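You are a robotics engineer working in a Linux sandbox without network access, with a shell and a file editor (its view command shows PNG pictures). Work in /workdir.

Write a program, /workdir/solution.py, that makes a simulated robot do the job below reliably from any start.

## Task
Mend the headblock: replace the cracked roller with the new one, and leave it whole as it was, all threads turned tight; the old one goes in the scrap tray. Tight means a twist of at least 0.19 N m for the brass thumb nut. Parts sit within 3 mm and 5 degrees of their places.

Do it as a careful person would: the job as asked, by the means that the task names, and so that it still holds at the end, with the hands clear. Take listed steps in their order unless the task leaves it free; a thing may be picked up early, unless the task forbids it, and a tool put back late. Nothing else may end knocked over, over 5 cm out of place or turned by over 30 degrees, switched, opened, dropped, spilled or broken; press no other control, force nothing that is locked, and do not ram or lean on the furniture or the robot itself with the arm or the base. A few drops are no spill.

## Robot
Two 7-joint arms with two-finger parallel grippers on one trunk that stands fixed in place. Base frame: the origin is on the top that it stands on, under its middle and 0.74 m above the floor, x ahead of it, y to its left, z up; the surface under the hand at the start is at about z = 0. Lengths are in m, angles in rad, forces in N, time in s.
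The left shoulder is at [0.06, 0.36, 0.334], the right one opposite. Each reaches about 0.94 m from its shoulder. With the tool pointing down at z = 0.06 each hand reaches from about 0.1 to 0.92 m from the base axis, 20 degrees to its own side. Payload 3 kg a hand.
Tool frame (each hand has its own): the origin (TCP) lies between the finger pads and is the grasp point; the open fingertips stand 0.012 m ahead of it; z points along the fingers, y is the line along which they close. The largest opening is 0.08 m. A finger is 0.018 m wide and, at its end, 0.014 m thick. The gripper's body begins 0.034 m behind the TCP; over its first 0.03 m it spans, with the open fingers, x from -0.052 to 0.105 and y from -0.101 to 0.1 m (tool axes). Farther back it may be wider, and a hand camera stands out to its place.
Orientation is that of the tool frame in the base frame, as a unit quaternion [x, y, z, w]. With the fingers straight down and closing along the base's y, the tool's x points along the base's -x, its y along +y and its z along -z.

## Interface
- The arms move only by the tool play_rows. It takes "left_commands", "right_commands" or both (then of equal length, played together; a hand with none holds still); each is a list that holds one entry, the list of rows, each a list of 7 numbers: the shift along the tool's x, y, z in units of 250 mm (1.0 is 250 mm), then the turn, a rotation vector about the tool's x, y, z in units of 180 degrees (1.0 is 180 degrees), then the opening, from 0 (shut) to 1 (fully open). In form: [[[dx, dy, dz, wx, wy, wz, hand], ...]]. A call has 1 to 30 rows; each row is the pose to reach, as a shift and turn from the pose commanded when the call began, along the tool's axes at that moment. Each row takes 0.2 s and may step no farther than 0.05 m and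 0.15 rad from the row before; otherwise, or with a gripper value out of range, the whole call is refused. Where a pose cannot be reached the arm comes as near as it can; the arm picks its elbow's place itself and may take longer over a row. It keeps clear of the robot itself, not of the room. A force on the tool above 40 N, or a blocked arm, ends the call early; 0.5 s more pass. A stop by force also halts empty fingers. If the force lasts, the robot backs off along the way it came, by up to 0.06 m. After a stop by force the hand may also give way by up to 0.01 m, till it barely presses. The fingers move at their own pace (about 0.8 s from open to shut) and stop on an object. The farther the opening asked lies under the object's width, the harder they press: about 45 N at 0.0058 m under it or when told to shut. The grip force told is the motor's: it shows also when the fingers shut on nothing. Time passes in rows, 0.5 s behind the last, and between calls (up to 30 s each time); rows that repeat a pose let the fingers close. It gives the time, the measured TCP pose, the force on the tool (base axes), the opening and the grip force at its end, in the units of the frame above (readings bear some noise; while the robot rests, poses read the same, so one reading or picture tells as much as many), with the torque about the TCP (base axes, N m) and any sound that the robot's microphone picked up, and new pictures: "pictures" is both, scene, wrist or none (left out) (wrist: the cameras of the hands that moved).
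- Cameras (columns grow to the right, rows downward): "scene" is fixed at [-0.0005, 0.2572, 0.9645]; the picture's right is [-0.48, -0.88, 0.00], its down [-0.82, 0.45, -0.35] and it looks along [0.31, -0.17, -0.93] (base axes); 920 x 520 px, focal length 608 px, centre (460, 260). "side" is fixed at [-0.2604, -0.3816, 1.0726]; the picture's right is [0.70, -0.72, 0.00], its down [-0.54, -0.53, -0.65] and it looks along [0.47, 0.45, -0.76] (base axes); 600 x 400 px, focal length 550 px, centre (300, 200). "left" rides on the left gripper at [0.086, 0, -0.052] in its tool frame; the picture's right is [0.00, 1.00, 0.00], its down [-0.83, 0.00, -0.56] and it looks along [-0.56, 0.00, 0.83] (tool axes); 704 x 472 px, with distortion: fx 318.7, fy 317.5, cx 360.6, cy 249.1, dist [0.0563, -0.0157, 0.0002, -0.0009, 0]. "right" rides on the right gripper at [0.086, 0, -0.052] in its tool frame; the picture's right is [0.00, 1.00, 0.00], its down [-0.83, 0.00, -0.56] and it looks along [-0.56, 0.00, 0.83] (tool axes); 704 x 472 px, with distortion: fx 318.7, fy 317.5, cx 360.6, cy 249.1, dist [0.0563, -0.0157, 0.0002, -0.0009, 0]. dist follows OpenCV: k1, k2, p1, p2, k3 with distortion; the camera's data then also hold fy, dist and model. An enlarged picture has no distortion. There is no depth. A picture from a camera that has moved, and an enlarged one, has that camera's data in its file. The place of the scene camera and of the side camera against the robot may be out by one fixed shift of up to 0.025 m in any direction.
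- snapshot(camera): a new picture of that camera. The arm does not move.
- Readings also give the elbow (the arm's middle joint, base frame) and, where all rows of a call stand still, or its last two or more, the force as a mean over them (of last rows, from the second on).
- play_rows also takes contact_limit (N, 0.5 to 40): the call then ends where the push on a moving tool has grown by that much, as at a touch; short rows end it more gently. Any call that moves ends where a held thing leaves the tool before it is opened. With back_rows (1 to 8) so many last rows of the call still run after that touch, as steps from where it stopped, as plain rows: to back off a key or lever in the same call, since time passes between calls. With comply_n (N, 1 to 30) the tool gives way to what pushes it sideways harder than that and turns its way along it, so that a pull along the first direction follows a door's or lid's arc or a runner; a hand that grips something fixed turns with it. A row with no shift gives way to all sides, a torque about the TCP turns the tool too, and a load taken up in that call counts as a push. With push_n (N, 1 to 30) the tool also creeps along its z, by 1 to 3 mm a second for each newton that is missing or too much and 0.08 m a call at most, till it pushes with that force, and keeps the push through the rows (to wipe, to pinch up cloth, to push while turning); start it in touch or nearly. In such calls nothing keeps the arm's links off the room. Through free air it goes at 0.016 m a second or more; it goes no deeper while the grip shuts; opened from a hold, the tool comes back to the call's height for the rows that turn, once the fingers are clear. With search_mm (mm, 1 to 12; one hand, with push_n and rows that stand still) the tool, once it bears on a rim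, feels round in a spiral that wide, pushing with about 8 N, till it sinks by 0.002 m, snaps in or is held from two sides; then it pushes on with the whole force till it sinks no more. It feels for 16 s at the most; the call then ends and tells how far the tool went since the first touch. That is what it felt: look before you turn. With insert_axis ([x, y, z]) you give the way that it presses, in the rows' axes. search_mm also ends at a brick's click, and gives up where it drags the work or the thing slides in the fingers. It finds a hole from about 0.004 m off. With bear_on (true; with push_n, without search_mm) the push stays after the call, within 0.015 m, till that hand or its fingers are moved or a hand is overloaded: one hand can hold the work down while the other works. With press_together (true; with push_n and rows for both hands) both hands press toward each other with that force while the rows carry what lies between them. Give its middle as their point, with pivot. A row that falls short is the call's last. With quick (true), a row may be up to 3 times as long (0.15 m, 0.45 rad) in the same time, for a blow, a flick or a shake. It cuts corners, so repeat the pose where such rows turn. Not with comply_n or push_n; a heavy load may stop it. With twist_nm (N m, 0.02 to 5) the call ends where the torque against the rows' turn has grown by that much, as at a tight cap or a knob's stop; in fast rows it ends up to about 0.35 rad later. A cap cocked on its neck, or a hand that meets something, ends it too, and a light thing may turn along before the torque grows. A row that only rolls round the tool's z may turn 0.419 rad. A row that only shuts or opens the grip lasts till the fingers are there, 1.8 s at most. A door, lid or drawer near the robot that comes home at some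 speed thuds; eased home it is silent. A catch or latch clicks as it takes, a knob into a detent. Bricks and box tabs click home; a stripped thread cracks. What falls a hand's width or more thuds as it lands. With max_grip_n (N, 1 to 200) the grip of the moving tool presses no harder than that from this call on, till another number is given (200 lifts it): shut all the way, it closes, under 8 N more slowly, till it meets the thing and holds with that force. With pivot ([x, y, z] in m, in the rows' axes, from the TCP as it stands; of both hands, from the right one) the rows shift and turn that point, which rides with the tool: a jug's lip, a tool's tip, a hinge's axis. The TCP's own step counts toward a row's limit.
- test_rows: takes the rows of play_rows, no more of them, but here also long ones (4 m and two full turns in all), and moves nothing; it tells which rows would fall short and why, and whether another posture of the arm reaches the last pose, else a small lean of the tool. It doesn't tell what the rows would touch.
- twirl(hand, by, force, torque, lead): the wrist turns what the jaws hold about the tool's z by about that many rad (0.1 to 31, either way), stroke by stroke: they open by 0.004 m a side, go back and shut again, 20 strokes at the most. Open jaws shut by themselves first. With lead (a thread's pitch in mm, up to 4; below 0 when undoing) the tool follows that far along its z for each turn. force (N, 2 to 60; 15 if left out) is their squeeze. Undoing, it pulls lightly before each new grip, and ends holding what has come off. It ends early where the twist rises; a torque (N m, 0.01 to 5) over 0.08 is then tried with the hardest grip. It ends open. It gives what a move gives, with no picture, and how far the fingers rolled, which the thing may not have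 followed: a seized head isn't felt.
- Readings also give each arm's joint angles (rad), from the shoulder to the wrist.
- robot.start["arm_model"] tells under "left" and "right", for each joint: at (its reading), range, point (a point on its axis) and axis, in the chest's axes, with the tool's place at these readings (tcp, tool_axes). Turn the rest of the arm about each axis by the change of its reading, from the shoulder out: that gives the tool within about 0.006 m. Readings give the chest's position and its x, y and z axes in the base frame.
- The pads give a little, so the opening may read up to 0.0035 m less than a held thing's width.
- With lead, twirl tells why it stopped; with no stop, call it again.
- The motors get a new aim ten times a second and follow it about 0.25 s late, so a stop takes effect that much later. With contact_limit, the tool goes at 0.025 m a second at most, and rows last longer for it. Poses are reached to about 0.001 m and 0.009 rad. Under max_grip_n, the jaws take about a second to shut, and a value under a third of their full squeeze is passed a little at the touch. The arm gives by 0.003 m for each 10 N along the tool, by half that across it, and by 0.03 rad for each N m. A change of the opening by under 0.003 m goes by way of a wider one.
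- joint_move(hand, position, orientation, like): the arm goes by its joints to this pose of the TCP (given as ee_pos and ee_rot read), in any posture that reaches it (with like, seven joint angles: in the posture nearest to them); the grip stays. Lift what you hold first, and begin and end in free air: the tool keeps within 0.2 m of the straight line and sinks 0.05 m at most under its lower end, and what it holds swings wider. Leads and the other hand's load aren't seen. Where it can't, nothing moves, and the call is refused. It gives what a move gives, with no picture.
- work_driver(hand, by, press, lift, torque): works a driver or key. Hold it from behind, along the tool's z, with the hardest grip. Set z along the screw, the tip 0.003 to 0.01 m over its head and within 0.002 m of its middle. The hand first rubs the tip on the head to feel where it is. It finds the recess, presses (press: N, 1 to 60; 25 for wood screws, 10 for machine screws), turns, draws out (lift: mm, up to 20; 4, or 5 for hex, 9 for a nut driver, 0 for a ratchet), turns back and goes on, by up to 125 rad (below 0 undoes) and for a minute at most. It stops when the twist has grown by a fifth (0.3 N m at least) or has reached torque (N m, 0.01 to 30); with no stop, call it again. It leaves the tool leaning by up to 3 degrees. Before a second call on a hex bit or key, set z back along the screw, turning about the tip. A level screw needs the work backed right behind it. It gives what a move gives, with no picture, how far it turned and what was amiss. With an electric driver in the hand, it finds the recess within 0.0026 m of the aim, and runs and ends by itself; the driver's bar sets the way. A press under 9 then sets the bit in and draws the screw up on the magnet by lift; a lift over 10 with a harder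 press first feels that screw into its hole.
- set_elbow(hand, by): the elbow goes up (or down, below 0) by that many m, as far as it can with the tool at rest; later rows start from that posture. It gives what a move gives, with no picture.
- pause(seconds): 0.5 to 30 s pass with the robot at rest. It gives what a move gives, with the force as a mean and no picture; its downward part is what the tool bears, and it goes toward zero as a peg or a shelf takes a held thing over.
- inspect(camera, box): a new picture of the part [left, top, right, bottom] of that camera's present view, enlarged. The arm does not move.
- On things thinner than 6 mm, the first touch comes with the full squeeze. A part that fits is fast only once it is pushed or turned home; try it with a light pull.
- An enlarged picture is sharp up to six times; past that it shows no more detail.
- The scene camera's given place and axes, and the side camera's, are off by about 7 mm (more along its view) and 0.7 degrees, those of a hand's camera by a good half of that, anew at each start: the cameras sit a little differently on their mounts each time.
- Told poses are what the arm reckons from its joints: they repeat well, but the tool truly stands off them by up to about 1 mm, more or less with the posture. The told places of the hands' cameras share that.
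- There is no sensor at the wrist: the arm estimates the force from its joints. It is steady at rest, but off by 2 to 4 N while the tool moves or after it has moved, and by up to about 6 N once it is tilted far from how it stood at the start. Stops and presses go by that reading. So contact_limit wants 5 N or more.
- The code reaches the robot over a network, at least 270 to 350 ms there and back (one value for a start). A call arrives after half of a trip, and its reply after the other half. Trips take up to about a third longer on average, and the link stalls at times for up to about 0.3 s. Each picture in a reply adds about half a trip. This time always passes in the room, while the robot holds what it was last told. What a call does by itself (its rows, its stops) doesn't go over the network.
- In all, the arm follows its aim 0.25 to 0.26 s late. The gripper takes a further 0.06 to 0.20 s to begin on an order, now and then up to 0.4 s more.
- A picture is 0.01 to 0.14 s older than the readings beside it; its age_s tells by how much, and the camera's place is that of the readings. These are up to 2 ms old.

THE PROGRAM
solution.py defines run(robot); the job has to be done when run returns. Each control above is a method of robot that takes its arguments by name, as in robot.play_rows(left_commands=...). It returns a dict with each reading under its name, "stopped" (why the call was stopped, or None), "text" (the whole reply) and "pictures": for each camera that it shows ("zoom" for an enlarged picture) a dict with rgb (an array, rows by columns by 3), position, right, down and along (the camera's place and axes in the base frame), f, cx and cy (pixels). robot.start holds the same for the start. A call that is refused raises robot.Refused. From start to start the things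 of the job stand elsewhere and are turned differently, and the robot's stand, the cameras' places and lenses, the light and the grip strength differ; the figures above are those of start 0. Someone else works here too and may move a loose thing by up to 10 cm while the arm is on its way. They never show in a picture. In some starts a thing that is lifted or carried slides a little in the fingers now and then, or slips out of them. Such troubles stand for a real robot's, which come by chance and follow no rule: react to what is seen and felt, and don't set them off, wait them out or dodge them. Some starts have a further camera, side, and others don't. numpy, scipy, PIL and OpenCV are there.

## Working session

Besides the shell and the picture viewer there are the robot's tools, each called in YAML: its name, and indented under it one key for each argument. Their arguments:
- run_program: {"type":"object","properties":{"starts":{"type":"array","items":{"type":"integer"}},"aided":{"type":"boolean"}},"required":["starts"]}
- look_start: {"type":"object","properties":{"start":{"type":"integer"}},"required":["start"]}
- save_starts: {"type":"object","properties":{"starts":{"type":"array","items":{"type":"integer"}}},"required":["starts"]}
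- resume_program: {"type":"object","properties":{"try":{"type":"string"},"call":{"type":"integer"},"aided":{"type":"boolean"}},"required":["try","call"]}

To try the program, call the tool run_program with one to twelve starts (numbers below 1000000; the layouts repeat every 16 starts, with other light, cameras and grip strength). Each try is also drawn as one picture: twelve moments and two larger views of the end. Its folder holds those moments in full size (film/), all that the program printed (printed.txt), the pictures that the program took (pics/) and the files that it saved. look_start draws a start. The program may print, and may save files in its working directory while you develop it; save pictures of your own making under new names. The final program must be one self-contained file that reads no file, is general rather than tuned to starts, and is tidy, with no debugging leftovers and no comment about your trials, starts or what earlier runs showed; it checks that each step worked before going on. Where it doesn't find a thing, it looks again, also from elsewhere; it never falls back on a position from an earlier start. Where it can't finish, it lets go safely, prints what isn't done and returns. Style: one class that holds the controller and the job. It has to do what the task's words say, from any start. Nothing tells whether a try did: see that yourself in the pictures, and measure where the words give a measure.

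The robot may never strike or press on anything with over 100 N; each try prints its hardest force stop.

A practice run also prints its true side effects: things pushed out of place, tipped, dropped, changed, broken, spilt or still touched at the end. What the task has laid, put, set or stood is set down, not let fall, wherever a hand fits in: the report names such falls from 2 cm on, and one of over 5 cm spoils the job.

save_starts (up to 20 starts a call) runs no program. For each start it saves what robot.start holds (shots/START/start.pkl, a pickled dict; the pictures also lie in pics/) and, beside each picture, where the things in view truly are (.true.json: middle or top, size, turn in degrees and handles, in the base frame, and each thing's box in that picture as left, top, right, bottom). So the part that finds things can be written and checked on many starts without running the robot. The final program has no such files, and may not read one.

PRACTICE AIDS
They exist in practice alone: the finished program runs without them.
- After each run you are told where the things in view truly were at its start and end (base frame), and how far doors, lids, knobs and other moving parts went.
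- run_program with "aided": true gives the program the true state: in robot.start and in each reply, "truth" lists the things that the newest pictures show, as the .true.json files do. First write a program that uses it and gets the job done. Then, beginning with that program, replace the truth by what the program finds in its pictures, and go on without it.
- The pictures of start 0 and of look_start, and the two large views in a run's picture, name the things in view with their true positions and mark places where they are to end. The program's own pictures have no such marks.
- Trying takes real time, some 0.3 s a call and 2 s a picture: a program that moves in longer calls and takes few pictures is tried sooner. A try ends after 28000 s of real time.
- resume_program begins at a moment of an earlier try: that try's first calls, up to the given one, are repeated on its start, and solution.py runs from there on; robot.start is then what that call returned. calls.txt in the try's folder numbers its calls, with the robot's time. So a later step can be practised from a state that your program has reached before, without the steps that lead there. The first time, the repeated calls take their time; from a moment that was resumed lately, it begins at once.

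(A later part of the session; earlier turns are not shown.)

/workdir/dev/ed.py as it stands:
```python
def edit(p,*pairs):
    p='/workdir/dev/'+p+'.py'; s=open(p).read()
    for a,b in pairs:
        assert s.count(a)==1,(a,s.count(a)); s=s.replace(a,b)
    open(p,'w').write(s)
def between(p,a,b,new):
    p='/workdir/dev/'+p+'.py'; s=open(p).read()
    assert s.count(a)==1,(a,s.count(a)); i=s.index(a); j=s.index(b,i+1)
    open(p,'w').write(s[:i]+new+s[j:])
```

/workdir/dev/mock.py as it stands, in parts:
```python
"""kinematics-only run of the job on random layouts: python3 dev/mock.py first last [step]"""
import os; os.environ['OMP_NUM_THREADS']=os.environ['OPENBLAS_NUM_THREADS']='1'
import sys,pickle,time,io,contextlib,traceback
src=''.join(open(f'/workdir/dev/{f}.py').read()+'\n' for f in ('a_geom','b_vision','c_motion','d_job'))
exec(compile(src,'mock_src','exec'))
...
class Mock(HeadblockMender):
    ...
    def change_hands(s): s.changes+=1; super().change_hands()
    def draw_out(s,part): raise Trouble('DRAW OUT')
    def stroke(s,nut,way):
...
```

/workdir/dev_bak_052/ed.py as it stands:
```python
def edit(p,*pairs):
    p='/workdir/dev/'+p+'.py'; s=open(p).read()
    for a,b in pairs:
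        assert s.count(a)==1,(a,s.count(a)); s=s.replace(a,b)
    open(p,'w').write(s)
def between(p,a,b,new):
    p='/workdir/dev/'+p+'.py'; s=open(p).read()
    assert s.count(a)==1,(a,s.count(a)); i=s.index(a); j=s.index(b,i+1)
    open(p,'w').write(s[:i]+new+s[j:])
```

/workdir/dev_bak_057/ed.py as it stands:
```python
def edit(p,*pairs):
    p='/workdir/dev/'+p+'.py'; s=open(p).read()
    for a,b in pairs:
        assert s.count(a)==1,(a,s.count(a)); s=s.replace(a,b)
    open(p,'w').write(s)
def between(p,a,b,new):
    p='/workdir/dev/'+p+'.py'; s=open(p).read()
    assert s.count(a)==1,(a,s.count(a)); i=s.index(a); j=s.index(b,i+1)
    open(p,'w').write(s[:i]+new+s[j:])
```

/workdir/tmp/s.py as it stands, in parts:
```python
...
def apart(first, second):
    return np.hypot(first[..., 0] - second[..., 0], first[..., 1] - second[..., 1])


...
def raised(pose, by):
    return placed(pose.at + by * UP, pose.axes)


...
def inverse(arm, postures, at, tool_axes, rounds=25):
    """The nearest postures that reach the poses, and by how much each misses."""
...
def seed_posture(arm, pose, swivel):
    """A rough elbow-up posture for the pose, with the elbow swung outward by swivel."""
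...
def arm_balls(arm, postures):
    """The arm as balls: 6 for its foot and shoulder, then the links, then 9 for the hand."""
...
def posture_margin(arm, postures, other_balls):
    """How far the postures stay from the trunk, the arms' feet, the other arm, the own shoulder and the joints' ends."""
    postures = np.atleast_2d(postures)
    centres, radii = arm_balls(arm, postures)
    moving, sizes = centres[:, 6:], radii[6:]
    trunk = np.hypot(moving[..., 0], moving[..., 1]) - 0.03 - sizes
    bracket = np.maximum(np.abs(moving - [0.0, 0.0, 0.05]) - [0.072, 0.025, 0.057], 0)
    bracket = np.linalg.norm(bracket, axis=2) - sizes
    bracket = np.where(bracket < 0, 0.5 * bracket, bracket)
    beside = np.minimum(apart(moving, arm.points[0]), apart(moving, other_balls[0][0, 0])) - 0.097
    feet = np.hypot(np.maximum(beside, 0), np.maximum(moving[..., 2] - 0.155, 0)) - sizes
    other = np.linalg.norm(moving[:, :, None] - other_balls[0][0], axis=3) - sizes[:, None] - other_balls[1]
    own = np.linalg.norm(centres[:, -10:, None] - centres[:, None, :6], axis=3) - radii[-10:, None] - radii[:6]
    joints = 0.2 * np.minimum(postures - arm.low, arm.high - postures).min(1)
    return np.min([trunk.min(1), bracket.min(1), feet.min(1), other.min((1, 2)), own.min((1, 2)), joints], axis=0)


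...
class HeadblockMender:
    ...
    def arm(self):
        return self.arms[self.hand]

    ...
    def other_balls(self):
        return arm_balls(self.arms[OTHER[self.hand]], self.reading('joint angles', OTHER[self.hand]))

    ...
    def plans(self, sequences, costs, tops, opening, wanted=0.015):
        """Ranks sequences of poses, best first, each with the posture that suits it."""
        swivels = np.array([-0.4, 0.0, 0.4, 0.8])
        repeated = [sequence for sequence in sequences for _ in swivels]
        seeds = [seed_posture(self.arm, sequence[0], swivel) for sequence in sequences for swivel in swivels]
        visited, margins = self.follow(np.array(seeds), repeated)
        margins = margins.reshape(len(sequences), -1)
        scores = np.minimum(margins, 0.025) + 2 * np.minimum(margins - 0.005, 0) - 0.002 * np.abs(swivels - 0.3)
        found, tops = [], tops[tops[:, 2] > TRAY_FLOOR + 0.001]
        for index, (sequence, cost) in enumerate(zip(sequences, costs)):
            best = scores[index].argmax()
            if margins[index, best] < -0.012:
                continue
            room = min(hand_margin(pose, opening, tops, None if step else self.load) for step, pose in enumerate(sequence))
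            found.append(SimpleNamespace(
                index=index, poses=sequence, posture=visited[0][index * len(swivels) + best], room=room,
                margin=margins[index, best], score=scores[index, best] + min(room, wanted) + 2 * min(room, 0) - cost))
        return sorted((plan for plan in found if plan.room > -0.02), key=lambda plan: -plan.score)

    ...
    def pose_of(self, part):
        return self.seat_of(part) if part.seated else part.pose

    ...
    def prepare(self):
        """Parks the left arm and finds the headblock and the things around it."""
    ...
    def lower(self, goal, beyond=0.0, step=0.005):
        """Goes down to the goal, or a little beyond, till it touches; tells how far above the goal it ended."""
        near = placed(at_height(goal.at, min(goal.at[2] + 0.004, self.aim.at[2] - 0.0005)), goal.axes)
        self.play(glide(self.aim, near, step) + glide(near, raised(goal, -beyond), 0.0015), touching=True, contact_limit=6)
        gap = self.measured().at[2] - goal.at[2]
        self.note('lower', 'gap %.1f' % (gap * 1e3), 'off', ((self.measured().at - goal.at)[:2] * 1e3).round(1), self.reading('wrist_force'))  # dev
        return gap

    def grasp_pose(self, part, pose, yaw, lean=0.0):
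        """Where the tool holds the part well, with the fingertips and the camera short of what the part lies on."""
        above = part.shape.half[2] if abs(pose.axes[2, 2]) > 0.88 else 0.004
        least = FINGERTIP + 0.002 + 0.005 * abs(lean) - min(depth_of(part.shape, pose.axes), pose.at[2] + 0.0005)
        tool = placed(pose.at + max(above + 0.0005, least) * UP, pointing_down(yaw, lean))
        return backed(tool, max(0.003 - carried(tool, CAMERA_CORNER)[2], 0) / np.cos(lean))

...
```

```bash
cd /workdir; python3 - <<'E'
s=open('dev/mock.py').read()
s=s.replace("    def draw_out(s,part)","    def lower(s,goal,beyond=0,step=0.005): return super().lower(goal,0,step)\n    def draw_out(s,part)")
open('dev/mock.py','w').write(s)
E
head -40 tmp/mock/0.txt | cut -c1-150; (timeout 560 python3 dev/mock.py 1 41 2 > tmp/m1.txt &  timeout 560 python3 dev/mock.py 2 41 2 > tmp/m2.txt; wait); sort -n tmp/m1.txt tmp/m2.txt | cut -c1-260
```

```text
0 STEP find the headblock
16 sight [] | [ 0.164 -0.021  0.   ] c1.00 q1.00 t0
16 plan 0 margin 0.037 room 0.108 [ 0.164 -0.021  0.21 ] yaw -49 lean 0.00
21 sight [] | [ 0.164 -0.021  0.   ] c1.00 q1.00 t0 | [ 0.164 -0.021  0.   ] c1.00 q1.00 t0 | [ 0.164 -0.021  0.   ] c1.00 q1.00 t0
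21 plan 0 margin 0.026 room 0.044 [ 0.181 -0.04   0.125] yaw -49 lean 0.00
23 sight [] | [ 0.164 -0.021  0.   ] c1.00 q1.00 t0 | [ 0.164 -0.021  0.   ] c1.00 q1.00 t0 | [ 0.164 -0.021  0.   ] c1.00 q1.00 t0
23 plan 0 margin 0.029 room 0.062 [ 0.164 -0.021  0.15 ] yaw 11 lean 0.00
26 sight [] | [ 0.164 -0.021  0.   ] c1.00 q1.00 t0 | [ 0.164 -0.021  0.   ] c1.00 q1.00 t0 | [ 0.164 -0.021  0.   ] c1.00 q1.00 t0
26 plan 0 margin 0.039 room 0.052 [ 0.168 -0.011  0.14 ] yaw 71 lean 0.00
28 sight [] | [ 0.164 -0.021  0.   ] c1.00 q1.00 t0 | [ 0.164 -0.021  0.   ] c1.00 q1.00 t0 | [ 0.164 -0.021  0.   ] c1.00 q1.00 t0
28 plan 0 margin 0.042 room 0.039 [ 0.148 -0.002  0.125] yaw 131 lean 0.00
31 sight [] | [ 0.164 -0.021  0.   ] c1.00 q1.00 t0 | [ 0.164 -0.021  0.   ] c1.00 q1.00 t0 | [ 0.164 -0.021  0.   ] c1.00 q1.00 t0
31 plan 0 margin 0.041 room 0.101 [ 0.164 -0.021  0.2  ] yaw 131 lean 0.00
33 sight [] | [ 0.164 -0.021  0.   ] c1.00 q1.00 t0 | [ 0.164 -0.021  0.   ] c1.00 q1.00 t0 | [ 0.164 -0.021  0.   ] c1.00 q1.00 t0
33 MOUNT [0. 0. 0.] [0. 0. 0.] [1 1 1 1 1 1] [1 1 1 1 1 1] [ 0.164 -0.021  0.   ]
33 STEP take off the first nut
51 HAND left
55 plan 0 margin 0.032 room 0.108 [ 0.164 -0.021  0.21 ] yaw -49 lean 0.00
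59 sight [] | [ 0.164 -0.021  0.   ] c1.00 q1.00 t0 | [ 0.164 -0.021  0.   ] c1.00 q1.00 t0 | [ 0.164 -0.021  0.   ] c1.00 q1.00 t0
59 plan 0 margin 0.030 room 0.044 [ 0.181 -0.04   0.125] yaw -49 lean 0.00
60 sight [] | [ 0.164 -0.021  0.   ] c1.00 q1.00 t0 | [ 0.164 -0.021  0.   ] c1.00 q1.00 t0 | [ 0.164 -0.021  0.   ] c1.00 q1.00 t0
60 plan 1 margin 0.039 room 0.066 [0.177 0.017 0.15 ] yaw -109 lean 0.00
63 sight [] | [ 0.164 -0.021  0.   ] c1.00 q1.00 t0 | [ 0.164 -0.021  0.   ] c1.00 q1.00 t0 | [ 0.164 -0.021  0.   ] c1.00 q1.00 t0
63 plan 1 margin 0.028 room 0.058 [ 0.194 -0.015  0.14 ] yaw -169 lean 0.00
66 sight [] | [ 0.164 -0.021  0.   ] c1.00 q1.00 t0 | [ 0.164 -0.021  0.   ] c1.00 q1.00 t0 | [ 0.164 -0.021  0.   ] c1.00 q1.00 t0
66 plan 9 margin 0.029 room 0.035 [0.153 0.001 0.125] yaw 116 lean 0.00
69 sight [] | [ 0.164 -0.021  0.   ] c1.00 q1.00 t0 | [ 0.164 -0.021  0.   ] c1.00 q1.00 t0 | [ 0.164 -0.021  0.   ] c1.00 q1.00 t0
69 plan 0 margin 0.031 room 0.101 [ 0.164 -0.021  0.2  ] yaw 131 lean 0.00
70 sight [] | [ 0.164 -0.021  0.   ] c1.00 q1.00 t0 | [ 0.164 -0.021  0.   ] c1.00 q1.00 t0 | [ 0.164 -0.021  0.   ] c1.00 q1.00 t0
70 MOUNT [0. 0. 0.] [0. 0. 0.] [1 1 1 1 1 1] [1 1 1 1 1 1] [ 0.164 -0.021  0.   ]
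70 TROUBLE the arm finds no way to the nut
72 STEP take off the first nut
92 HAND right
96 TROUBLE the arm finds no way to the nut
98 STEP take off the first nut
113 HAND left
117 TROUBLE the arm finds no way to the nut
119 STEP take off the first nut
134 HAND right
138 TROUBLE the arm finds no way to the nut
1 OK  block 0.301 0.071 -87 roller [0.358 0.242 0.01 ] swings [6, 6, 6, 6] hands 0 short 0 {} [] 0 11s
2 OK  block 0.248 0.038 -53 roller [0.202 0.243 0.01 ] swings [6, 6, 6, 6] hands 2 short 2 {} [] 0 11s
3 OK  block 0.157 0.155 -88 roller [0.286 0.218 0.01 ] swings [2, 1, 2, 1] hands 0 short 2 {} [] 0 12s
4 OK  block 0.179 -0.036 -61 roller [ 0.289 -0.008  0.01 ] swings [6, 1, 6, 1] hands 4 short 0 {} [] 0 12s
5 OK  block 0.191 -0.006 -118 roller [0.09  0.204 0.01 ] swings [2, 6, 2, 6] hands 6 short 3 {} ['take off the first nut: the arm finds no way to the nut.'] 1 13s
6 OK  block 0.201 0.070 -51 roller [0.311 0.141 0.01 ] swings [6, 6, 6, 6] hands 0 short 0 {} [] 0 10s
7 OK  block 0.231 -0.016 -78 roller [0.268 0.231 0.014] swings [6, 6, 6, 6] hands 8 short 0 {} ['put the cover on: the arm finds no way to the cover.'] 2 16s
8 OK  block 0.242 0.137 -99 roller [0.31  0.339 0.014] swings [6, 6, 6, 6] hands 0 short 2 {} [] 0 10s
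9 OK  block 0.218 -0.015 -70 roller [0.163 0.146 0.01 ] swings [6, 6, 6, 5] hands 6 short 1 {} [] 0 11s
10 OK  block 0.338 0.059 -93 roller [0.165 0.113 0.01 ] swings [6, 6, 6, 6] hands 0 short 1 {} [] 0 11s
11 OK  block 0.163 0.011 -125 roller [0.29  0.218 0.014] swings [1, 6, 1, 6] hands 6 short 0 {} ['do up the first nut: the arm finds no way to the nut.', 'take off the first nut: the arm finds no way to the nut.'] 2 13s
12 OK  block 0.197 0.076 -134 roller [0.089 0.169 0.01 ] swings [1, 6, 1, 6] hands 0 short 0 {} [] 0 11s
13 FAIL block 0.173 -0.020 -108 roller [0.332 0.044 0.01 ] swings [] hands 8 short 0 {} ['take off the first nut: the arm finds no way to the nut.'] 8 9s
14 OK  block 0.234 -0.005 -63 roller [0.134 0.133 0.01 ] swings [6, 6, 6, 6] hands 6 short 0 {} [] 0 12s
15 FAIL block 0.159 -0.036 -105 roller [ 0.279 -0.061  0.01 ] swings [] hands 8 short 0 {} ['take off the first nut: the arm finds no way to the nut.'] 8 8s
16 OK  block 0.250 0.034 -109 roller [0.372 0.316 0.01 ] swings [5, 6, 6, 6] hands 4 short 1 {} [] 0 10s
17 OK  block 0.299 0.079 -129 roller [0.173 0.207 0.01 ] swings [6, 6, 6, 6] hands 2 short 0 {} [] 0 11s
18 FAIL block 0.183 -0.023 -123 roller [0.142 0.188 0.01 ] swings [] hands 8 short 0 {} ['take off the first nut: the arm finds no way to the nut.'] 8 8s
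19 OK  block 0.183 0.108 -95 roller [0.283 0.099 0.01 ] swings [6, 2, 5, 2] hands 0 short 1 {} [] 0 11s
20 OK  block 0.188 0.001 -99 roller [0.088 0.113 0.01 ] swings [3, 6, 6, 6] hands 6 short 2 {} [] 0 12s
21 OK  block 0.158 0.094 -57 roller [0.347 0.261 0.01 ] swings [6, 1, 5, 1] hands 0 short 0 {} [] 0 12s
22 OK  block 0.166 0.105 -74 roller [0.277 0.112 0.01 ] swings [6, 1, 5, 1] hands 0 short 1 {} [] 0 12s
23 OK  block 0.211 -0.013 -71 roller [0.376 0.088 0.01 ] swings [6, 6, 6, 5] hands 4 short 1 {} [] 0 11s
24 OK  block 0.233 0.128 -57 roller [0.312 0.202 0.01 ] swings [6, 1, 6, 1] hands 0 short 0 {} [] 0 12s
25 OK  block 0.155 0.097 -107 roller [0.28  0.259 0.01 ] swings [1, 6, 1, 6] hands 0 short 0 {'leaflet': (-0.001, 'put the new roller on')} [] 0 10s
26 FAIL block 0.168 0.036 -134 roller [0.324 0.181 0.01 ] swings [2, 6] hands 9 short 0 {} ['put the cracked roller in the scrap tray: the arm finds no way to the cracked roller.', 'take off the first nut: the arm finds no way to the nut.'] 9 11s
27 OK  block 0.224 -0.013 -111 roller [0.158 0.109 0.01 ] swings [3, 6, 6, 6] hands 6 short 0 {} [] 0 10s
28 OK  block 0.220 0.122 -51 roller [0.379 0.175 0.01 ] swings [6, 1, 6, 1] hands 0 short 0 {} [] 0 9s
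29 OK  block 0.232 0.048 -112 roller [0.055 0.174 0.01 ] swings [5, 6, 6, 6] hands 6 short 3 {} [] 0 12s
30 OK  block 0.260 0.152 -85 roller [0.362 0.179 0.01 ] swings [6, 6, 6, 6] hands 0 short 0 {} [] 0 10s
31 OK  block 0.186 0.094 -78 roller [0.37  0.091 0.01 ] swings [6, 2, 6, 2] hands 0 short 0 {'leaflet': (-0.001, 'put the new roller on')} [] 0 11s
32 OK  block 0.297 -0.018 -91 roller [0.108 0.119 0.01 ] swings [6, 6, 6, 6] hands 6 short 0 {} [] 0 11s
33 OK  block 0.164 -0.020 -59 roller [0.259 0.262 0.014] swings [5, 1, 6, 1] hands 6 short 0 {} [] 0 11s
34 OK  block 0.194 0.131 -101 roller [0.291 0.326 0.014] swings [6, 1, 5, 1] hands 0 short 0 {} [] 0 11s
35 OK  block 0.155 0.079 -137 roller [0.372 0.174 0.01 ] swings [1, 6, 1, 6] hands 0 short 1 {} [] 0 11s
36 OK  block 0.249 0.092 -132 roller [0.124 0.16  0.01 ] swings [6, 6, 5, 6] hands 0 short 0 {} [] 0 10s
37 OK  block 0.301 -0.018 -77 roller [0.301 0.255 0.014] swings [6, 6, 6, 6] hands 6 short 0 {} [] 0 10s
38 OK  block 0.307 0.059 -115 roller [0.234 0.159 0.01 ] swings [6, 6, 6, 6] hands 2 short 0 {} [] 0 11s
39 OK  block 0.204 0.123 -89 roller [0.184 0.272 0.01 ] swings [6, 2, 6, 2] hands 0 short 1 {} [] 0 9s
40 OK  block 0.165 0.107 -121 roller [0.259 0.226 0.01 ] swings [1, 6, 1, 6] hands 0 short 2 {} [] 0 10s
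```

```bash
cd /workdir; cat > tmp/t2.py <<'E'
import sys; sys.argv=['x']
__name__='m'
exec(open('dev/mock.py').read())
def terms(arm,postures,other_balls):
    postures = np.atleast_2d(postures)
    centres, radii = arm_balls(arm, postures)
    moving, sizes = centres[:, 6:], radii[6:]
    trunk = np.hypot(moving[..., 0], moving[..., 1]) - 0.03 - sizes
    bracket = np.maximum(np.abs(moving - [0.0, 0.0, 0.05]) - [0.072, 0.025, 0.057], 0)
    bracket = np.linalg.norm(bracket, axis=2) - sizes
    beside = np.minimum(apart(moving, arm.points[0]), apart(moving, other_balls[0][0, 0])) - 0.097
    feet = np.hypot(np.maximum(beside, 0), np.maximum(moving[..., 2] - 0.155, 0)) - sizes
    other = np.linalg.norm(moving[:, :, None] - other_balls[0][0], axis=3) - sizes[:, None] - other_balls[1]
    own = np.linalg.norm(centres[:, -10:, None] - centres[:, None, :6], axis=3) - radii[-10:, None] - radii[:6]
    joints = 0.2 * np.minimum(postures - arm.low, arm.high - postures)
    return 'trunk %.3f(%d) br %.3f feet %.3f other %.3f own %.3f joints %.3f(%d)'%(trunk.min(),trunk.argmin(),bracket.min(),feet.min(),other.min(),own.min(),joints.min(),joints.argmin())
for seed in (13,0,18,15):
    m=Mock(seed); m.state['stopped']=None; m.prepare()
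    for hand in ('right','left'):
        if hand!=m.hand: m.change_hands()
        nut=m.nuts[0]; print(seed,hand,m.pose_of(nut).at)
        best=[]
        for yaw in range(0,360,45):
          for sw in (-0.8,-0.4,0,0.4,0.8,1.2):
            p=m.grasp_pose(nut,m.pose_of(nut),np.radians(yaw))
            q,miss=inverse(m.arm,seed_posture(m.arm,p,sw),p.at,p.axes)
            if miss[0]<0.002: best.append((posture_margin(m.arm,q,m.other_balls())[0],yaw,sw,terms(m.arm,q,m.other_balls())))
        for b in sorted(best,reverse=True)[:4]: print('   %.3f'%b[0],*b[1:])
E
python3 tmp/t2.py
```

```text
13 right [ 0.149 -0.094  0.065]
   0.001 135 1.2 trunk 0.096(14) br 0.055 feet 0.091 other 0.302 own 0.028 joints 0.001(3)
   0.001 90 1.2 trunk 0.062(21) br 0.048 feet 0.075 other 0.302 own 0.028 joints 0.001(3)
   0.001 180 1.2 trunk 0.094(18) br 0.055 feet 0.085 other 0.295 own 0.028 joints 0.001(3)
   0.001 45 1.2 trunk 0.045(21) br 0.009 feet 0.081 other 0.302 own 0.028 joints 0.001(3)
13 left [ 0.149 -0.094  0.065]
   0.054 180 1.2 trunk 0.054(12) br 0.055 feet 0.085 other 0.118 own 0.226 joints 0.120(3)
   0.054 135 1.2 trunk 0.054(12) br 0.055 feet 0.091 other 0.123 own 0.226 joints 0.119(3)
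   0.048 270 1.2 trunk 0.054(12) br 0.048 feet 0.134 other 0.130 own 0.226 joints 0.120(3)
   0.048 90 1.2 trunk 0.054(12) br 0.048 feet 0.075 other 0.107 own 0.226 joints 0.119(3)
0 right [ 0.106 -0.073  0.065]
   0.005 135 1.2 trunk 0.048(14) br 0.012 feet 0.110 other 0.270 own 0.034 joints 0.005(3)
   0.005 90 1.2 trunk 0.022(21) br 0.012 feet 0.080 other 0.270 own 0.034 joints 0.005(3)
   0.005 180 1.2 trunk 0.048(14) br 0.012 feet 0.091 other 0.267 own 0.034 joints 0.005(3)
   0.005 270 1.2 trunk 0.022(18) br 0.012 feet 0.116 other 0.256 own 0.034 joints 0.005(3)
0 left [ 0.106 -0.073  0.065]
   0.012 270 1.2 trunk 0.022(18) br 0.012 feet 0.144 other 0.131 own 0.198 joints 0.101(3)
   0.012 90 1.2 trunk 0.022(21) br 0.012 feet 0.081 other 0.113 own 0.198 joints 0.101(3)
   0.012 135 1.2 trunk 0.028(12) br 0.012 feet 0.110 other 0.131 own 0.198 joints 0.101(3)
   0.012 180 1.2 trunk 0.028(12) br 0.012 feet 0.091 other 0.124 own 0.198 joints 0.101(3)
18 right [ 0.14  -0.089  0.065]
   0.002 135 1.2 trunk 0.086(14) br 0.046 feet 0.095 other 0.294 own 0.030 joints 0.002(3)
   0.002 90 1.2 trunk 0.053(21) br 0.043 feet 0.076 other 0.294 own 0.030 joints 0.002(3)
   0.002 180 1.2 trunk 0.086(18) br 0.046 feet 0.086 other 0.289 own 0.030 joints 0.002(3)
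   0.002 45 1.2 trunk 0.036(21) br 0.003 feet 0.085 other 0.294 own 0.030 joints 0.002(3)
18 left [ 0.14  -0.089  0.065]
   0.046 180 1.2 trunk 0.048(12) br 0.046 feet 0.086 other 0.119 own 0.220 joints 0.115(3)
   0.046 135 1.2 trunk 0.048(12) br 0.046 feet 0.095 other 0.127 own 0.220 joints 0.115(3)
   0.043 270 1.2 trunk 0.048(12) br 0.043 feet 0.136 other 0.130 own 0.220 joints 0.115(3)
   0.043 90 1.2 trunk 0.048(12) br 0.043 feet 0.076 other 0.108 own 0.220 joints 0.115(3)
15 right [ 0.139 -0.111  0.065]
15 left [ 0.139 -0.111  0.065]
   0.046 180 1.2 trunk 0.046(12) br 0.046 feet 0.065 other 0.097 own 0.242 joints 0.130(3)
   0.046 90 1.2 trunk 0.046(12) br 0.061 feet 0.055 other 0.087 own 0.242 joints 0.130(3)
   0.046 135 1.2 trunk 0.046(12) br 0.061 feet 0.072 other 0.105 own 0.242 joints 0.130(3)
   0.042 270 1.2 trunk 0.046(12) br 0.042 feet 0.114 other 0.110 own 0.242 joints 0.130(3)
```

```bash
cd /workdir; grep -v sight tmp/mock/13.txt | sed -n 15,40p | cut -c1-150; cat >> tmp/t2.py <<'E'
E
python3 - <<'E'
s=open('/workdir/tmp/t2.py').read()
s=s[:s.index('for seed in')]
open('/workdir/tmp/terms.py','w').write(s)
exec(s)
m=Mock(13); m.state['stopped']=None; m.prepare(); m.change_hands()
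nut=m.nuts[0]
for yaw in (90,180):
  for sw in (-0.4,0,0.4,0.8,1.2,1.6):
    p=m.grasp_pose(nut,m.pose_of(nut),np.radians(yaw))
    q=seed_posture(m.arm,raised(p,0.12),sw)
    for h in (0.12,0):
        q,miss=inverse(m.arm,q,raised(p,h).at,p.axes)
        print(yaw,sw,h,miss.round(3),q[0].round(2),terms(m.arm,q,m.other_balls()))
E
```

```text
66 plan 27 margin 0.027 room 0.039 [ 0.156 -0.001  0.125] yaw 132 lean 0.00
69 plan 0 margin 0.036 room 0.116 [ 0.173 -0.02   0.2  ] yaw 162 lean 0.00
71 MOUNT [0. 0. 0.] [0. 0. 0.] [1 1 1 1 1 1] [1 1 1 1 1 1] [ 0.173 -0.02   0.   ]
71 TROUBLE the arm finds no way to the nut
73 STEP take off the first nut
93 HAND right
97 TROUBLE the arm finds no way to the nut
98 STEP take off the first nut
114 HAND left
118 TROUBLE the arm finds no way to the nut
119 STEP take off the first nut
135 HAND right
139 TROUBLE the arm finds no way to the nut
140 STEP take off the first nut
156 HAND left
160 TROUBLE the arm finds no way to the nut
161 STEP take off the first nut
177 HAND right
181 TROUBLE the arm finds no way to the nut
182 STEP take off the first nut
198 HAND left
202 TROUBLE the arm finds no way to the nut
203 STEP take off the first nut
219 HAND right
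223 TROUBLE the arm finds no way to the nut
take off the first nut: the arm finds no way to the nut.
90 -0.4 0.12 [0.] [ 1.93 -0.03 -0.55  2.51 -0.03  0.66 -3.31] trunk -0.013(11) br 0.124 feet 0.114 other 0.100 own 0.229 joints 0.067(6)
90 -0.4 0 [0.] [ 1.86  0.32 -0.42  2.5   0.37  0.37 -3.6 ] trunk -0.050(10) br 0.048 feet 0.075 other 0.107 own 0.240 joints 0.010(6)
90 0 0.12 [0.] [ 1.38 -0.03  0.    2.51  0.    0.66 -3.33] trunk -0.016(11) br 0.124 feet 0.114 other 0.100 own 0.260 joints 0.063(6)
90 0 0 [0.] [ 1.38  0.29  0.    2.51 -0.    0.34 -3.33] trunk -0.016(11) br 0.048 feet 0.075 other 0.107 own 0.249 joints 0.063(6)
90 0.4 0.12 [0.] [ 0.83 -0.03  0.55  2.51  0.03  0.66 -3.35] trunk -0.019(11) br 0.124 feet 0.114 other 0.100 own 0.229 joints 0.059(6)
90 0.4 0 [0.] [ 0.9   0.32  0.42  2.5  -0.37  0.37 -3.07] trunk 0.010(12) br 0.048 feet 0.075 other 0.107 own 0.240 joints 0.107(3)
90 0.8 0.12 [0.] [ 0.19 -0.07  1.19  2.51  0.11  0.66 -3.42] trunk -0.027(11) br 0.124 feet 0.114 other 0.100 own 0.197 joints 0.046(6)
90 0.8 0 [0.] [ 0.54  0.41  0.73  2.47 -0.68  0.44 -2.85] trunk 0.032(12) br 0.048 feet 0.075 other 0.107 own 0.228 joints 0.112(3)
90 1.2 0.12 [0.] [-0.27  0.35  1.62  2.48 -0.52  0.75 -2.96] trunk 0.021(12) br 0.124 feet 0.114 other 0.100 own 0.199 joints 0.110(3)
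90 1.2 0 [0.] [ 0.43  0.46  0.83  2.46 -0.79  0.48 -2.78] trunk 0.041(12) br 0.048 feet 0.075 other 0.107 own 0.227 joints 0.115(3)
90 1.6 0.12 [0.] [-0.24  0.53  1.6   2.46 -0.74  0.85 -2.81] trunk 0.038(12) br 0.124 feet 0.114 other 0.100 own 0.206 joints 0.115(3)
90 1.6 0 [0.] [ 0.28  0.57  0.98  2.44 -0.96  0.58 -2.67] trunk 0.054(12) br 0.048 feet 0.075 other 0.107 own 0.226 joints 0.119(3)
180 -0.4 0.12 [0.] [ 1.93 -0.03 -0.55  2.51 -0.03  0.66 -1.74] trunk -0.013(11) br 0.124 feet 0.121 other 0.110 own 0.229 joints 0.106(3)
180 -0.4 0 [0.] [ 1.86  0.32 -0.42  2.5   0.37  0.37 -2.03] trunk -0.050(10) br 0.055 feet 0.085 other 0.117 own 0.240 joints 0.107(3)
180 0 0.12 [0.] [ 1.38 -0.03  0.    2.51  0.    0.66 -1.76] trunk -0.016(11) br 0.124 feet 0.121 other 0.110 own 0.260 joints 0.106(3)
180 0 0 [0.] [ 1.38  0.29  0.    2.51 -0.    0.34 -1.76] trunk -0.016(11) br 0.055 feet 0.085 other 0.117 own 0.249 joints 0.104(3)
180 0.4 0.12 [0.] [ 0.83 -0.03  0.55  2.51  0.03  0.66 -1.78] trunk -0.019(11) br 0.124 feet 0.121 other 0.110 own 0.229 joints 0.106(3)
180 0.4 0 [0.] [ 0.9   0.32  0.42  2.5  -0.37  0.37 -1.5 ] trunk 0.010(12) br 0.055 feet 0.085 other 0.117 own 0.240 joints 0.107(3)
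180 0.8 0.12 [0.] [ 0.19 -0.07  1.19  2.51  0.11  0.66 -1.84] trunk -0.027(11) br 0.124 feet 0.121 other 0.110 own 0.197 joints 0.106(3)
180 0.8 0 [0.] [ 0.54  0.41  0.73  2.47 -0.68  0.44 -1.28] trunk 0.032(12) br 0.055 feet 0.085 other 0.117 own 0.228 joints 0.112(3)
180 1.2 0.12 [0.] [-0.27  0.35  1.62  2.48 -0.52  0.75 -1.39] trunk 0.021(12) br 0.124 feet 0.121 other 0.110 own 0.199 joints 0.111(3)
180 1.2 0 [0.] [ 0.43  0.46  0.83  2.46 -0.79  0.48 -1.21] trunk 0.041(12) br 0.055 feet 0.085 other 0.117 own 0.227 joints 0.115(3)
180 1.6 0.12 [0.] [-0.24  0.53  1.6   2.46 -0.74  0.85 -1.24] trunk 0.038(12) br 0.124 feet 0.121 other 0.110 own 0.206 joints 0.115(3)
180 1.6 0 [0.] [ 0.28  0.57  0.98  2.44 -0.96  0.58 -1.1 ] trunk 0.054(12) br 0.055 feet 0.085 other 0.117 own 0.226 joints 0.119(3)
```

```bash
cd /workdir; python3 - <<'E'
import sys; sys.path.insert(0,'dev')
from ed import *
edit('a_geom',("0.5 * bracket, bracket)","0.4 * bracket, bracket)"))
edit('c_motion',("        swivels = np.array([-0.4, 0.0, 0.4, 0.8])\n","        swivels, dislikes = np.array([(-0.4, 0.0014), (0.0, 0.0006), (0.4, 0.0002), (0.8, 0.001), (1.4, 0.012)]).T\n"),
(" - 0.002 * np.abs(swivels - 0.3)\n"," - dislikes\n"))
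E
grep -B3 SHORT tmp/mock/*.txt | grep -v sight | cut -c1-150 | head -70; (timeout 570 python3 dev/mock.py 0 70 2 > tmp/m1.txt &  timeout 570 python3 dev/mock.py 1 70 2 > tmp/m2.txt; wait); sort -n tmp/m1.txt tmp/m2.txt | grep -v "{} \[\] 0" | cut -c1-260; cat tmp/m1.txt tmp/m2.txt | wc -l
```

```text
tmp/mock/10.txt-275 plan 19 margin 0.026 room 0.011 [ 0.25  -0.131  0.031] yaw 180 lean 0.20
tmp/mock/10.txt-287 lower gap 0.0 off [0. 0.] [0. 0. 0.]
tmp/mock/10.txt-290 plan 55 margin 0.025 room 0.104 [ 0.292 -0.131  0.18 ] yaw 180 lean 0.00
tmp/mock/10.txt:293 SHORT [ 0.25  -0.131  0.117]
--
tmp/mock/16.txt-291 lower gap 0.0 off [0. 0.] [0. 0. 0.]
tmp/mock/16.txt-292 shut 38 0.031 0.1 [0. 0. 0.]
tmp/mock/16.txt-294 plan 10 margin 0.029 room 0.012 [ 0.318 -0.191  0.031] yaw 90 lean 0.20
tmp/mock/16.txt:296 SHORT [0.227 0.004 0.149]
--
tmp/mock/19.txt-248 plan 19 margin 0.026 room 0.009 [ 0.277 -0.186  0.031] yaw 180 lean 0.20
tmp/mock/19.txt-260 lower gap 0.0 off [0. 0.] [0. 0. 0.]
tmp/mock/19.txt-263 plan 58 margin 0.025 room 0.063 [ 0.319 -0.186  0.22 ] yaw 180 lean 0.00
tmp/mock/19.txt:264 SHORT [ 0.277 -0.186  0.107]
--
tmp/mock/2.txt-552 regrip 0.025500000000000002 [0.201 0.101 0.073] [0. 0. 0.] 0.0
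tmp/mock/2.txt-567 regrip 0.025500000000000002 [0.201 0.101 0.073] [0. 0. 0.] 0.0
tmp/mock/2.txt-578 swing 4.71238898038469 reach 0.48
tmp/mock/2.txt:582 SHORT [0.201 0.101 0.193]
tmp/mock/2.txt-582 seated nut q 1.00 [0. 0. 0.] tilt 0.0 
tmp/mock/2.txt-582 STEP see that the cracked roller is still in the tray
tmp/mock/2.txt:583 SHORT [0.201 0.101 0.176]
--
tmp/mock/20.txt-580 regrip 0.025500000000000002 [0.2   0.078 0.073] [0. 0. 0.] 0.0
tmp/mock/20.txt-596 regrip 0.025500000000000002 [0.2   0.078 0.073] [0. 0. 0.] 0.0
tmp/mock/20.txt-606 swing 4.71238898038469 reach 0.46
tmp/mock/20.txt:610 SHORT [0.2   0.078 0.153]
tmp/mock/20.txt-610 seated nut q 1.00 [0. 0. 0.] tilt 0.0 
tmp/mock/20.txt-610 STEP see that the cracked roller is still in the tray
tmp/mock/20.txt:612 SHORT [0.2   0.078 0.142]
--
tmp/mock/22.txt-263 plan 127 margin 0.029 room 0.009 [ 0.28  -0.161  0.031] yaw 180 lean 0.20
tmp/mock/22.txt-274 lower gap 0.0 off [0. 0.] [0. 0. 0.]
tmp/mock/22.txt-277 plan 56 margin 0.033 room 0.015 [ 0.35 -0.17  0.18] yaw 180 lean 0.00
tmp/mock/22.txt:279 SHORT [ 0.28  -0.161  0.115]
--
tmp/mock/23.txt-298 lower gap 0.0 off [0. 0.] [0. 0. 0.]
tmp/mock/23.txt-299 shut 38 0.031 0.1 [0. 0. 0.]
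tmp/mock/23.txt-302 plan 19 margin 0.034 room 0.009 [ 0.317 -0.225  0.031] yaw 180 lean 0.20
tmp/mock/23.txt:312 SHORT [ 0.317 -0.225  0.251]
--
tmp/mock/29.txt-487 regrip 0.025500000000000002 [ 0.202 -0.024  0.073] [0. 0. 0.] 0.0
tmp/mock/29.txt-503 regrip 0.025500000000000002 [ 0.202 -0.024  0.073] [0. 0. 0.] 0.0
tmp/mock/29.txt-514 swing 4.71238898038469 reach 0.41
tmp/mock/29.txt:518 SHORT [ 0.202 -0.024  0.153]
tmp/mock/29.txt-518 seated nut q 1.00 [0. 0. 0.] tilt 0.0 
tmp/mock/29.txt-518 STEP do up the second nut
tmp/mock/29.txt:519 SHORT [ 0.202 -0.024  0.142]
tmp/mock/29.txt:521 SHORT [ 0.202 -0.024  0.143]
--
tmp/mock/3.txt-77 plan 8 margin 0.015 room 0.017 [ 0.26  -0.15   0.019] yaw 30 lean -0.00
tmp/mock/3.txt-88 lower gap 0.0 off [0. 0.] [0. 0. 0.]
tmp/mock/3.txt-91 STEP take off the second nut
tmp/mock/3.txt:93 SHORT [ 0.26  -0.15   0.098]
--
tmp/mock/3.txt-341 lower gap 0.0 off [0. 0.] [0. 0. 0.]
tmp/mock/3.txt-342 shut 38 0.025500000000000002 0.1 [0. 0. 0.]
tmp/mock/3.txt-344 plan 4 margin 0.026 room 0.003 [0.16  0.077 0.073] yaw 2 lean 0.00
tmp/mock/3.txt:346 SHORT [ 0.26  -0.15   0.073]
--
tmp/mock/35.txt-321 lower gap 0.0 off [0. 0.] [0. 0. 0.]
tmp/mock/35.txt-325 seated new roller q 1.00 [0. 0. 0.] tilt 0.0 
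tmp/mock/35.txt-325 STEP put the cover on
tmp/mock/35.txt:326 SHORT [0.121 0.064 0.2  ]
--
tmp/mock/39.txt-421 swing 4.71238898038469 reach 0.43
tmp/mock/39.txt-425 seated nut q 1.00 [0. 0. 0.] tilt 0.0 
tmp/mock/39.txt-425 STEP do up the second nut
tmp/mock/39.txt:426 SHORT [0.205 0.045 0.2  ]
--
25 OK  block 0.155 0.097 -107 roller [0.28  0.259 0.01 ] swings [1, 6, 1, 6] hands 0 short 0 {'leaflet': (-0.001, 'put the new roller on')} [] 0 11s
31 OK  block 0.186 0.094 -78 roller [0.37  0.091 0.01 ] swings [6, 2, 6, 2] hands 0 short 0 {'leaflet': (-0.001, 'put the new roller on')} [] 0 12s
70
```

```bash
cd /workdir; grep -c "" /dev/null; for r in 048 049 052 054 057; do grep -H -E "^[0-9.]+ (stop None|stop [^s]|REFUSAL|refused)" runs/${r}_*/log.txt | cut -c1-230; done | head -40; grep -h -E "^[0-9.]+ stop" runs/05[247]_*/log.txt | sed -E 's/^[0-9.]+ //; s/row [0-9]+ \((left|right) hand\)//' | cut -c1-75 | sort | uniq -c
```

```text
0
runs/048_start222/log.txt:512.4 stop None [ 0.1382 -0.0777  0.038 ] [ 0.1382 -0.0776  0.0145] [-0.1  0.9  0.5]
runs/048_start222/log.txt:513.5 stop None [ 0.1382 -0.0777  0.038 ] [ 0.1382 -0.0776  0.0145] [0.3 0.6 0.4]
runs/048_start222/log.txt:530.3 refused right hand would fall short: row 13 (row 13: the arm would meet the robot's body; short by 0.024 m and 0.0 rad; another posture of the arm reaches the last pose)
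runs/048_start222/log.txt:536.8 refused right hand would fall short: row 2 (row 2: the arm would meet the robot's body; short by 0.03 m and 0.0 rad; another posture of the arm reaches the last pose)
runs/048_start222/log.txt:536.8 refused right hand would fall short: row 21, 22 (row 21: the arm would meet the robot's body; short by 0.014 m and 0.0 rad; another posture of the arm reaches the last pose)
runs/048_start222/log.txt:542.4 refused right hand would fall short: row 1, 2 (row 1: the arm would meet the robot's body; short by 0.011 m and 0.0 rad; another posture of the arm reaches the last pose)
runs/048_start222/log.txt:548.2 refused right hand would fall short: row 2 (row 2: the arm would meet the robot's body; short by 0.03 m and 0.0 rad; another posture of the arm reaches the last pose)
runs/048_start222/log.txt:548.2 refused right hand would fall short: row 8 (row 8: the arm would meet the robot's body; short by 0.021 m and 0.0 rad; another posture of the arm reaches the last pose)
runs/048_start222/log.txt:551.2 refused right hand would fall short: row 1, 2 (row 1: the arm would meet the robot's body; short by 0.011 m and 0.0 rad; another posture of the arm reaches the last pose)
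runs/048_start222/log.txt:551.2 refused right hand would fall short: row 17 (row 17: the arm would meet the robot's body; short by 0.027 m and 0.0 rad; another posture of the arm reaches the last pose)
runs/048_start222/log.txt:555.8 refused right hand would fall short: row 1, 2 (row 1: the arm would meet the robot's body; short by 0.006 m and 0.0 rad; another posture of the arm reaches the last pose)
runs/048_start222/log.txt:561.7 refused right hand would fall short: row 1, 2 (row 1: the arm would meet the robot's body; short by 0.011 m and 0.0 rad; another posture of the arm reaches the last pose)
runs/048_start222/log.txt:561.7 refused right hand would fall short: row 5 (row 5: the arm would meet the robot's body; short by 0.027 m and 0.0 rad; another posture of the arm reaches the last pose)
runs/048_start222/log.txt:564.1 refused right hand would fall short: row 2 (row 2: the arm would meet the robot's body; short by 0.021 m and 0.0 rad; another posture of the arm reaches the last pose)
runs/048_start222/log.txt:564.1 refused right hand would fall short: row 4, 5 (row 4: the arm would meet the robot's body; short by 0.004 m and 0.0 rad; another posture of the arm reaches the last pose)
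runs/048_start222/log.txt:566.6 refused right hand would fall short: row 2 (row 2: the arm would meet the robot's body; short by 0.03 m and 0.0 rad; another posture of the arm reaches the last pose)
runs/048_start222/log.txt:566.6 refused right hand would fall short: row 21, 22 (row 21: the arm would meet the robot's body; short by 0.014 m and 0.0 rad; another posture of the arm reaches the last pose)
runs/048_start222/log.txt:572.2 refused right hand would fall short: row 1, 2 (row 1: the arm would meet the robot's body; short by 0.011 m and 0.0 rad; another posture of the arm reaches the last pose)
runs/048_start222/log.txt:578.6 refused right hand would fall short: row 1, 2 (row 1: the arm would meet the robot's body; short by 0.011 m and 0.0 rad; another posture of the arm reaches the last pose)
runs/048_start222/log.txt:578.6 refused right hand would fall short: row 11 (row 11: the arm would meet the robot's body; short by 0.025 m and 0.0 rad; another posture of the arm reaches the last pose)
runs/048_start222/log.txt:582.3 refused right hand would fall short: row 1, 2 (row 1: the arm would meet the robot's body; short by 0.011 m and 0.0 rad; another posture of the arm reaches the last pose)
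runs/049_start234/log.txt:577.6 REFUSAL joint_move it found no way there; nothing moved
runs/049_start237/log.txt:499.9 refused right hand would fall short: row 8, 9 (row 8: the arm would meet the robot's body; short by 0.042 m and 0.0 rad; no clear posture reaches the last pose from here; it does with the tool turne
runs/049_start237/log.txt:503.0 refused right hand would fall short: row 1, 2 (row 1: the arm would meet the robot's body; short by 0.041 m and 0.0 rad; no clear posture reaches the last pose from here; it does with the tool turne
runs/049_start237/log.txt:506.8 refused right hand would fall short: row 1, 2 (row 1: the arm would meet the robot's body; short by 0.042 m and 0.0 rad; no clear posture reaches the last pose from here; it does with the tool turne
runs/049_start237/log.txt:506.8 refused right hand would fall short: row 3, 4 (row 3: the arm would meet the robot's body; short by 0.049 m and 0.0 rad; no clear posture reaches the last pose from here; it does with the tool turne
runs/049_start237/log.txt:509.6 refused right hand would fall short: row 1, 2 (row 1: the arm would meet the robot's body; short by 0.049 m and 0.0 rad; no clear posture reaches the last pose from here; it does with the tool turne
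runs/049_start237/log.txt:509.6 REFUSAL joint_move it found no way there; nothing moved
runs/049_start237/log.txt:509.6 refused right hand would fall short: row 2, 3, 4, 5, 6 (row 2: the arm would meet the robot's body; short by 0.0 m and 0.07 rad; no clear posture reaches the last pose from here; it does with the to
runs/049_start237/log.txt:509.6 refused right hand would fall short: row 4, 5 (row 4: the arm would meet the robot's body; short by 0.049 m and 0.0 rad; no clear posture reaches the last pose from here; it does with the tool turne
runs/049_start237/log.txt:513.2 refused right hand would fall short: row 1, 2 (row 1: the arm would meet the robot's body; short by 0.049 m and 0.0 rad; no clear posture reaches the last pose from here; it does with the tool turne
runs/049_start237/log.txt:513.2 refused right hand would fall short: row 2, 3, 4, 5, 6 (row 2: the arm would meet the robot's body; short by 0.0 m and 0.052 rad; no clear posture reaches the last pose from here; it does with the t
runs/049_start237/log.txt:513.2 REFUSAL joint_move it found no way there; nothing moved
runs/049_start237/log.txt:513.2 refused right hand would fall short: row 3, 4 (row 3: the arm would meet the robot's body; short by 0.042 m and 0.0 rad; no clear posture reaches the last pose from here; it does with the tool turne
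runs/049_start237/log.txt:516.4 refused right hand would fall short: row 1, 2 (row 1: the arm would meet the robot's body; short by 0.042 m and 0.0 rad; no clear posture reaches the last pose from here; it does with the tool turne
runs/049_start237/log.txt:519.7 refused right hand would fall short: row 1, 2 (row 1: the arm would meet the robot's body; short by 0.042 m and 0.0 rad; no clear posture reaches the last pose from here; it does with the tool turne
runs/049_start237/log.txt:519.7 refused right hand would fall short: row 3, 4 (row 3: the arm would meet the robot's body; short by 0.049 m and 0.0 rad; no clear posture reaches the last pose from here; it does with the tool turne
runs/049_start237/log.txt:522.4 refused right hand would fall short: row 1, 2 (row 1: the arm would meet the robot's body; short by 0.049 m and 0.0 rad; no clear posture reaches the last pose from here; it does with the tool turne
runs/049_start237/log.txt:522.4 refused right hand would fall short: row 4, 5 (row 4: the arm would meet the robot's body; short by 0.049 m and 0.0 rad; no clear posture reaches the last pose from here; it does with the tool turne
runs/049_start237/log.txt:525.2 refused right hand would fall short: row 1, 2 (row 1: the arm would meet the robot's body; short by 0.049 m and 0.0 rad; no clear posture reaches the last pose from here; it does with the tool turne
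      1 stop None [ 0.5057 -0.3187  0.2645] [ 0.507  -0.3208  0.45  ] [ 0.8 -0.3 -0
      1 stop None [ 0.5188 -0.2891  0.264 ] [ 0.52   -0.2912  0.45  ] [-2.9 -0.6 -0
      1 stop None [ 0.519  -0.2493  0.3789] [ 0.5198 -0.2503  0.45  ] [-3.2 -1.3 -0
      1 stop None [0.3335 0.0291 0.092 ] [0.3336 0.0294 0.0985] [0.6 0.4 2.1]
      1 stop None [0.3354 0.067  0.2005] [0.3361 0.0674 0.4   ] [-0.3 -0.8 -0.4]
     33 stop stopped in : it sank and bears again, or is held from two sides; the c
    227 stop stopped in : the force on the tool changed by as much as was asked; th
      3 stop stopped in : the force on the tool passed its limit at 40 N (the readi
      7 stop stopped in : the held thing left the tool; the commanded pose is now t
     64 stop stopped in : the torque grew by the amount asked; the commanded pose i
```

```bash
cd /workdir; grep -B4 -A4 -E "^[0-9.]+ stop None" runs/05[247]_*/log.txt | grep -v sight | cut -c1-190
```

```text
runs/052_start244/log.txt-703.5 stop stopped in row 2 (left hand): it sank and bears again, or is held from two sides; the commanded pose is now the measured one [0.3361 0.0674 0.0796] [0.33
runs/052_start244/log.txt-703.5 look 82 [0.3361 0.0674 0.0796]
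runs/052_start244/log.txt-703.5 grip nut q 0.90 [ 1.424  -0.2289 -1.4995  0.0007  5.9024  0.0004] w 0.0258 
runs/052_start244/log.txt-703.5 felt gap 2.4 [-0.7975 -0.6692  7.0259]
runs/052_start244/log.txt:709.8 stop None [0.3354 0.067  0.2005] [0.3361 0.0674 0.4   ] [-0.3 -0.8 -0.4]
runs/052_start244/log.txt-714.6 HAND right
runs/052_start244/log.txt-718.3 plan 15 margin 0.068 room 0.040 [0.3382 0.0684 0.0783] yaw -112 lean 0.00
runs/052_start244/log.txt-725.2 look 83 [0.3381 0.0685 0.1983]
--
runs/052_start244/log.txt-792.1 look 99 [0.3431 0.0645 0.1979]
runs/052_start244/log.txt-792.1 plan 3 margin 0.135 room 0.017 [0.343  0.0641 0.0986] yaw 81 lean 0.00
runs/052_start244/log.txt-798.4 stop stopped in row 15 (right hand): the force on the tool changed by as much as was asked; the commanded pose now lies on the row's line, as far along as the
runs/052_start244/log.txt-798.4 lower gap -0.1 off [-0.1  0.6] [0.4 0.4 1.2]
runs/052_start244/log.txt:802.8 stop None [0.3335 0.0291 0.092 ] [0.3336 0.0294 0.0985] [0.6 0.4 2.1]
runs/052_start244/log.txt-804.7 plan 0 margin 0.124 room 0.007 [0.3383 0.0467 0.0773] yaw 84 lean 0.00
runs/052_start244/log.txt-806.4 look 100 [0.3383 0.0472 0.1979]
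runs/052_start244/log.txt-808.5 look 101 [0.3381 0.0478 0.118 ]
runs/052_start244/log.txt-808.5 fetch nut q 0.35 [0.3383 0.0472 0.0705] [-0.0653  0.4932 -2.3157] 
--
runs/057_start266/log.txt-891.8 look 91 [ 0.5068 -0.3213  0.0546] [ 0.3 -0.5]
runs/057_start266/log.txt-891.8 fetch nut q 0.93 [ 0.507  -0.3208  0.0076] [0.7814 0.7848 0.8212] 
runs/057_start266/log.txt-896.2 lower gap 0.1 off [-0.7  1.6] [-0.4 -1.1  0.2]
runs/057_start266/log.txt-898.0 shut 38 0.0242 35.8 [ 0.2 -1.2 -0.4]
runs/057_start266/log.txt:902.3 stop None [ 0.5057 -0.3187  0.2645] [ 0.507  -0.3208  0.45  ] [ 0.8 -0.3 -0.9]
runs/057_start266/log.txt-902.3 look 92 [ 0.5059 -0.3189  0.2643] [ 0.3 -0.5]
runs/057_start266/log.txt-902.3 grip nut q 0.73 [ 0.0695  0.1194 -0.1635  0.0047 -0.7419 -0.0115] w 0.0242 
runs/057_start266/log.txt-902.3 REFUSAL joint_move it found no way there; nothing moved
runs/057_start266/log.txt-902.3 look 93 [ 0.5059 -0.3189  0.2642] [ 0.3 -0.5]
--
runs/057_start266/log.txt-931.7 look 99 [ 0.5205 -0.2912  0.054 ] [ 0.3 -0.5]
runs/057_start266/log.txt-931.7 fetch nut q 0.92 [ 0.52   -0.2912  0.0067] [-0.2026 -0.1645  0.1476] 
runs/057_start266/log.txt-935.9 lower gap 0.2 off [0.2 0.3] [-1.2  0.1  0.7]
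runs/057_start266/log.txt-937.6 shut 38 0.0246 35.9 [-1.7 -1.1  1.2]
runs/057_start266/log.txt:942.0 stop None [ 0.5188 -0.2891  0.264 ] [ 0.52   -0.2912  0.45  ] [-2.9 -0.6 -0.2]
runs/057_start266/log.txt-942.0 look 100 [ 0.5187 -0.2895  0.2641] [ 0.3 -0.5]
runs/057_start266/log.txt-942.0 grip nut q 0.80 [ 0.4213  0.0374 -0.4114  0.0017  0.5324 -0.0001] w 0.0246 
runs/057_start266/log.txt-942.0 REFUSAL joint_move it found no way there; nothing moved
runs/057_start266/log.txt-942.0 look 101 [ 0.5188 -0.2895  0.264 ] [ 0.3 -0.5]
--
runs/057_start266/log.txt-971.6 look 107 [ 0.5197 -0.2505  0.0538] [ 0.3 -0.5]
runs/057_start266/log.txt-971.6 fetch nut q 0.96 [ 0.5198 -0.2503  0.0069] [0.07   0.1481 0.2861] 
runs/057_start266/log.txt-975.9 lower gap 0.3 off [-0.1 -0.1] [-2.4  0.6 -0.4]
runs/057_start266/log.txt-977.5 shut 38 0.0261 34.9 [-2.1  0.5 -0.3]
runs/057_start266/log.txt:982.7 stop None [ 0.519  -0.2493  0.3789] [ 0.5198 -0.2503  0.45  ] [-3.2 -1.3 -0.5]
runs/057_start266/log.txt-982.7 look 108 [ 0.5189 -0.2493  0.3786] [ 0.3 -0.5]
runs/057_start266/log.txt-982.7 grip nut q 0.74 [ 0.1867  0.1266 -0.4991  0.0009  0.4962 -0.    ] w 0.0261 
runs/057_start266/log.txt-998.1 shut 38 0.0261 36.2 [-0.4 -1.7  1.9]
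runs/057_start266/log.txt-998.1 handover right 0.0261 [-0.4 -1.7  1.9]
```

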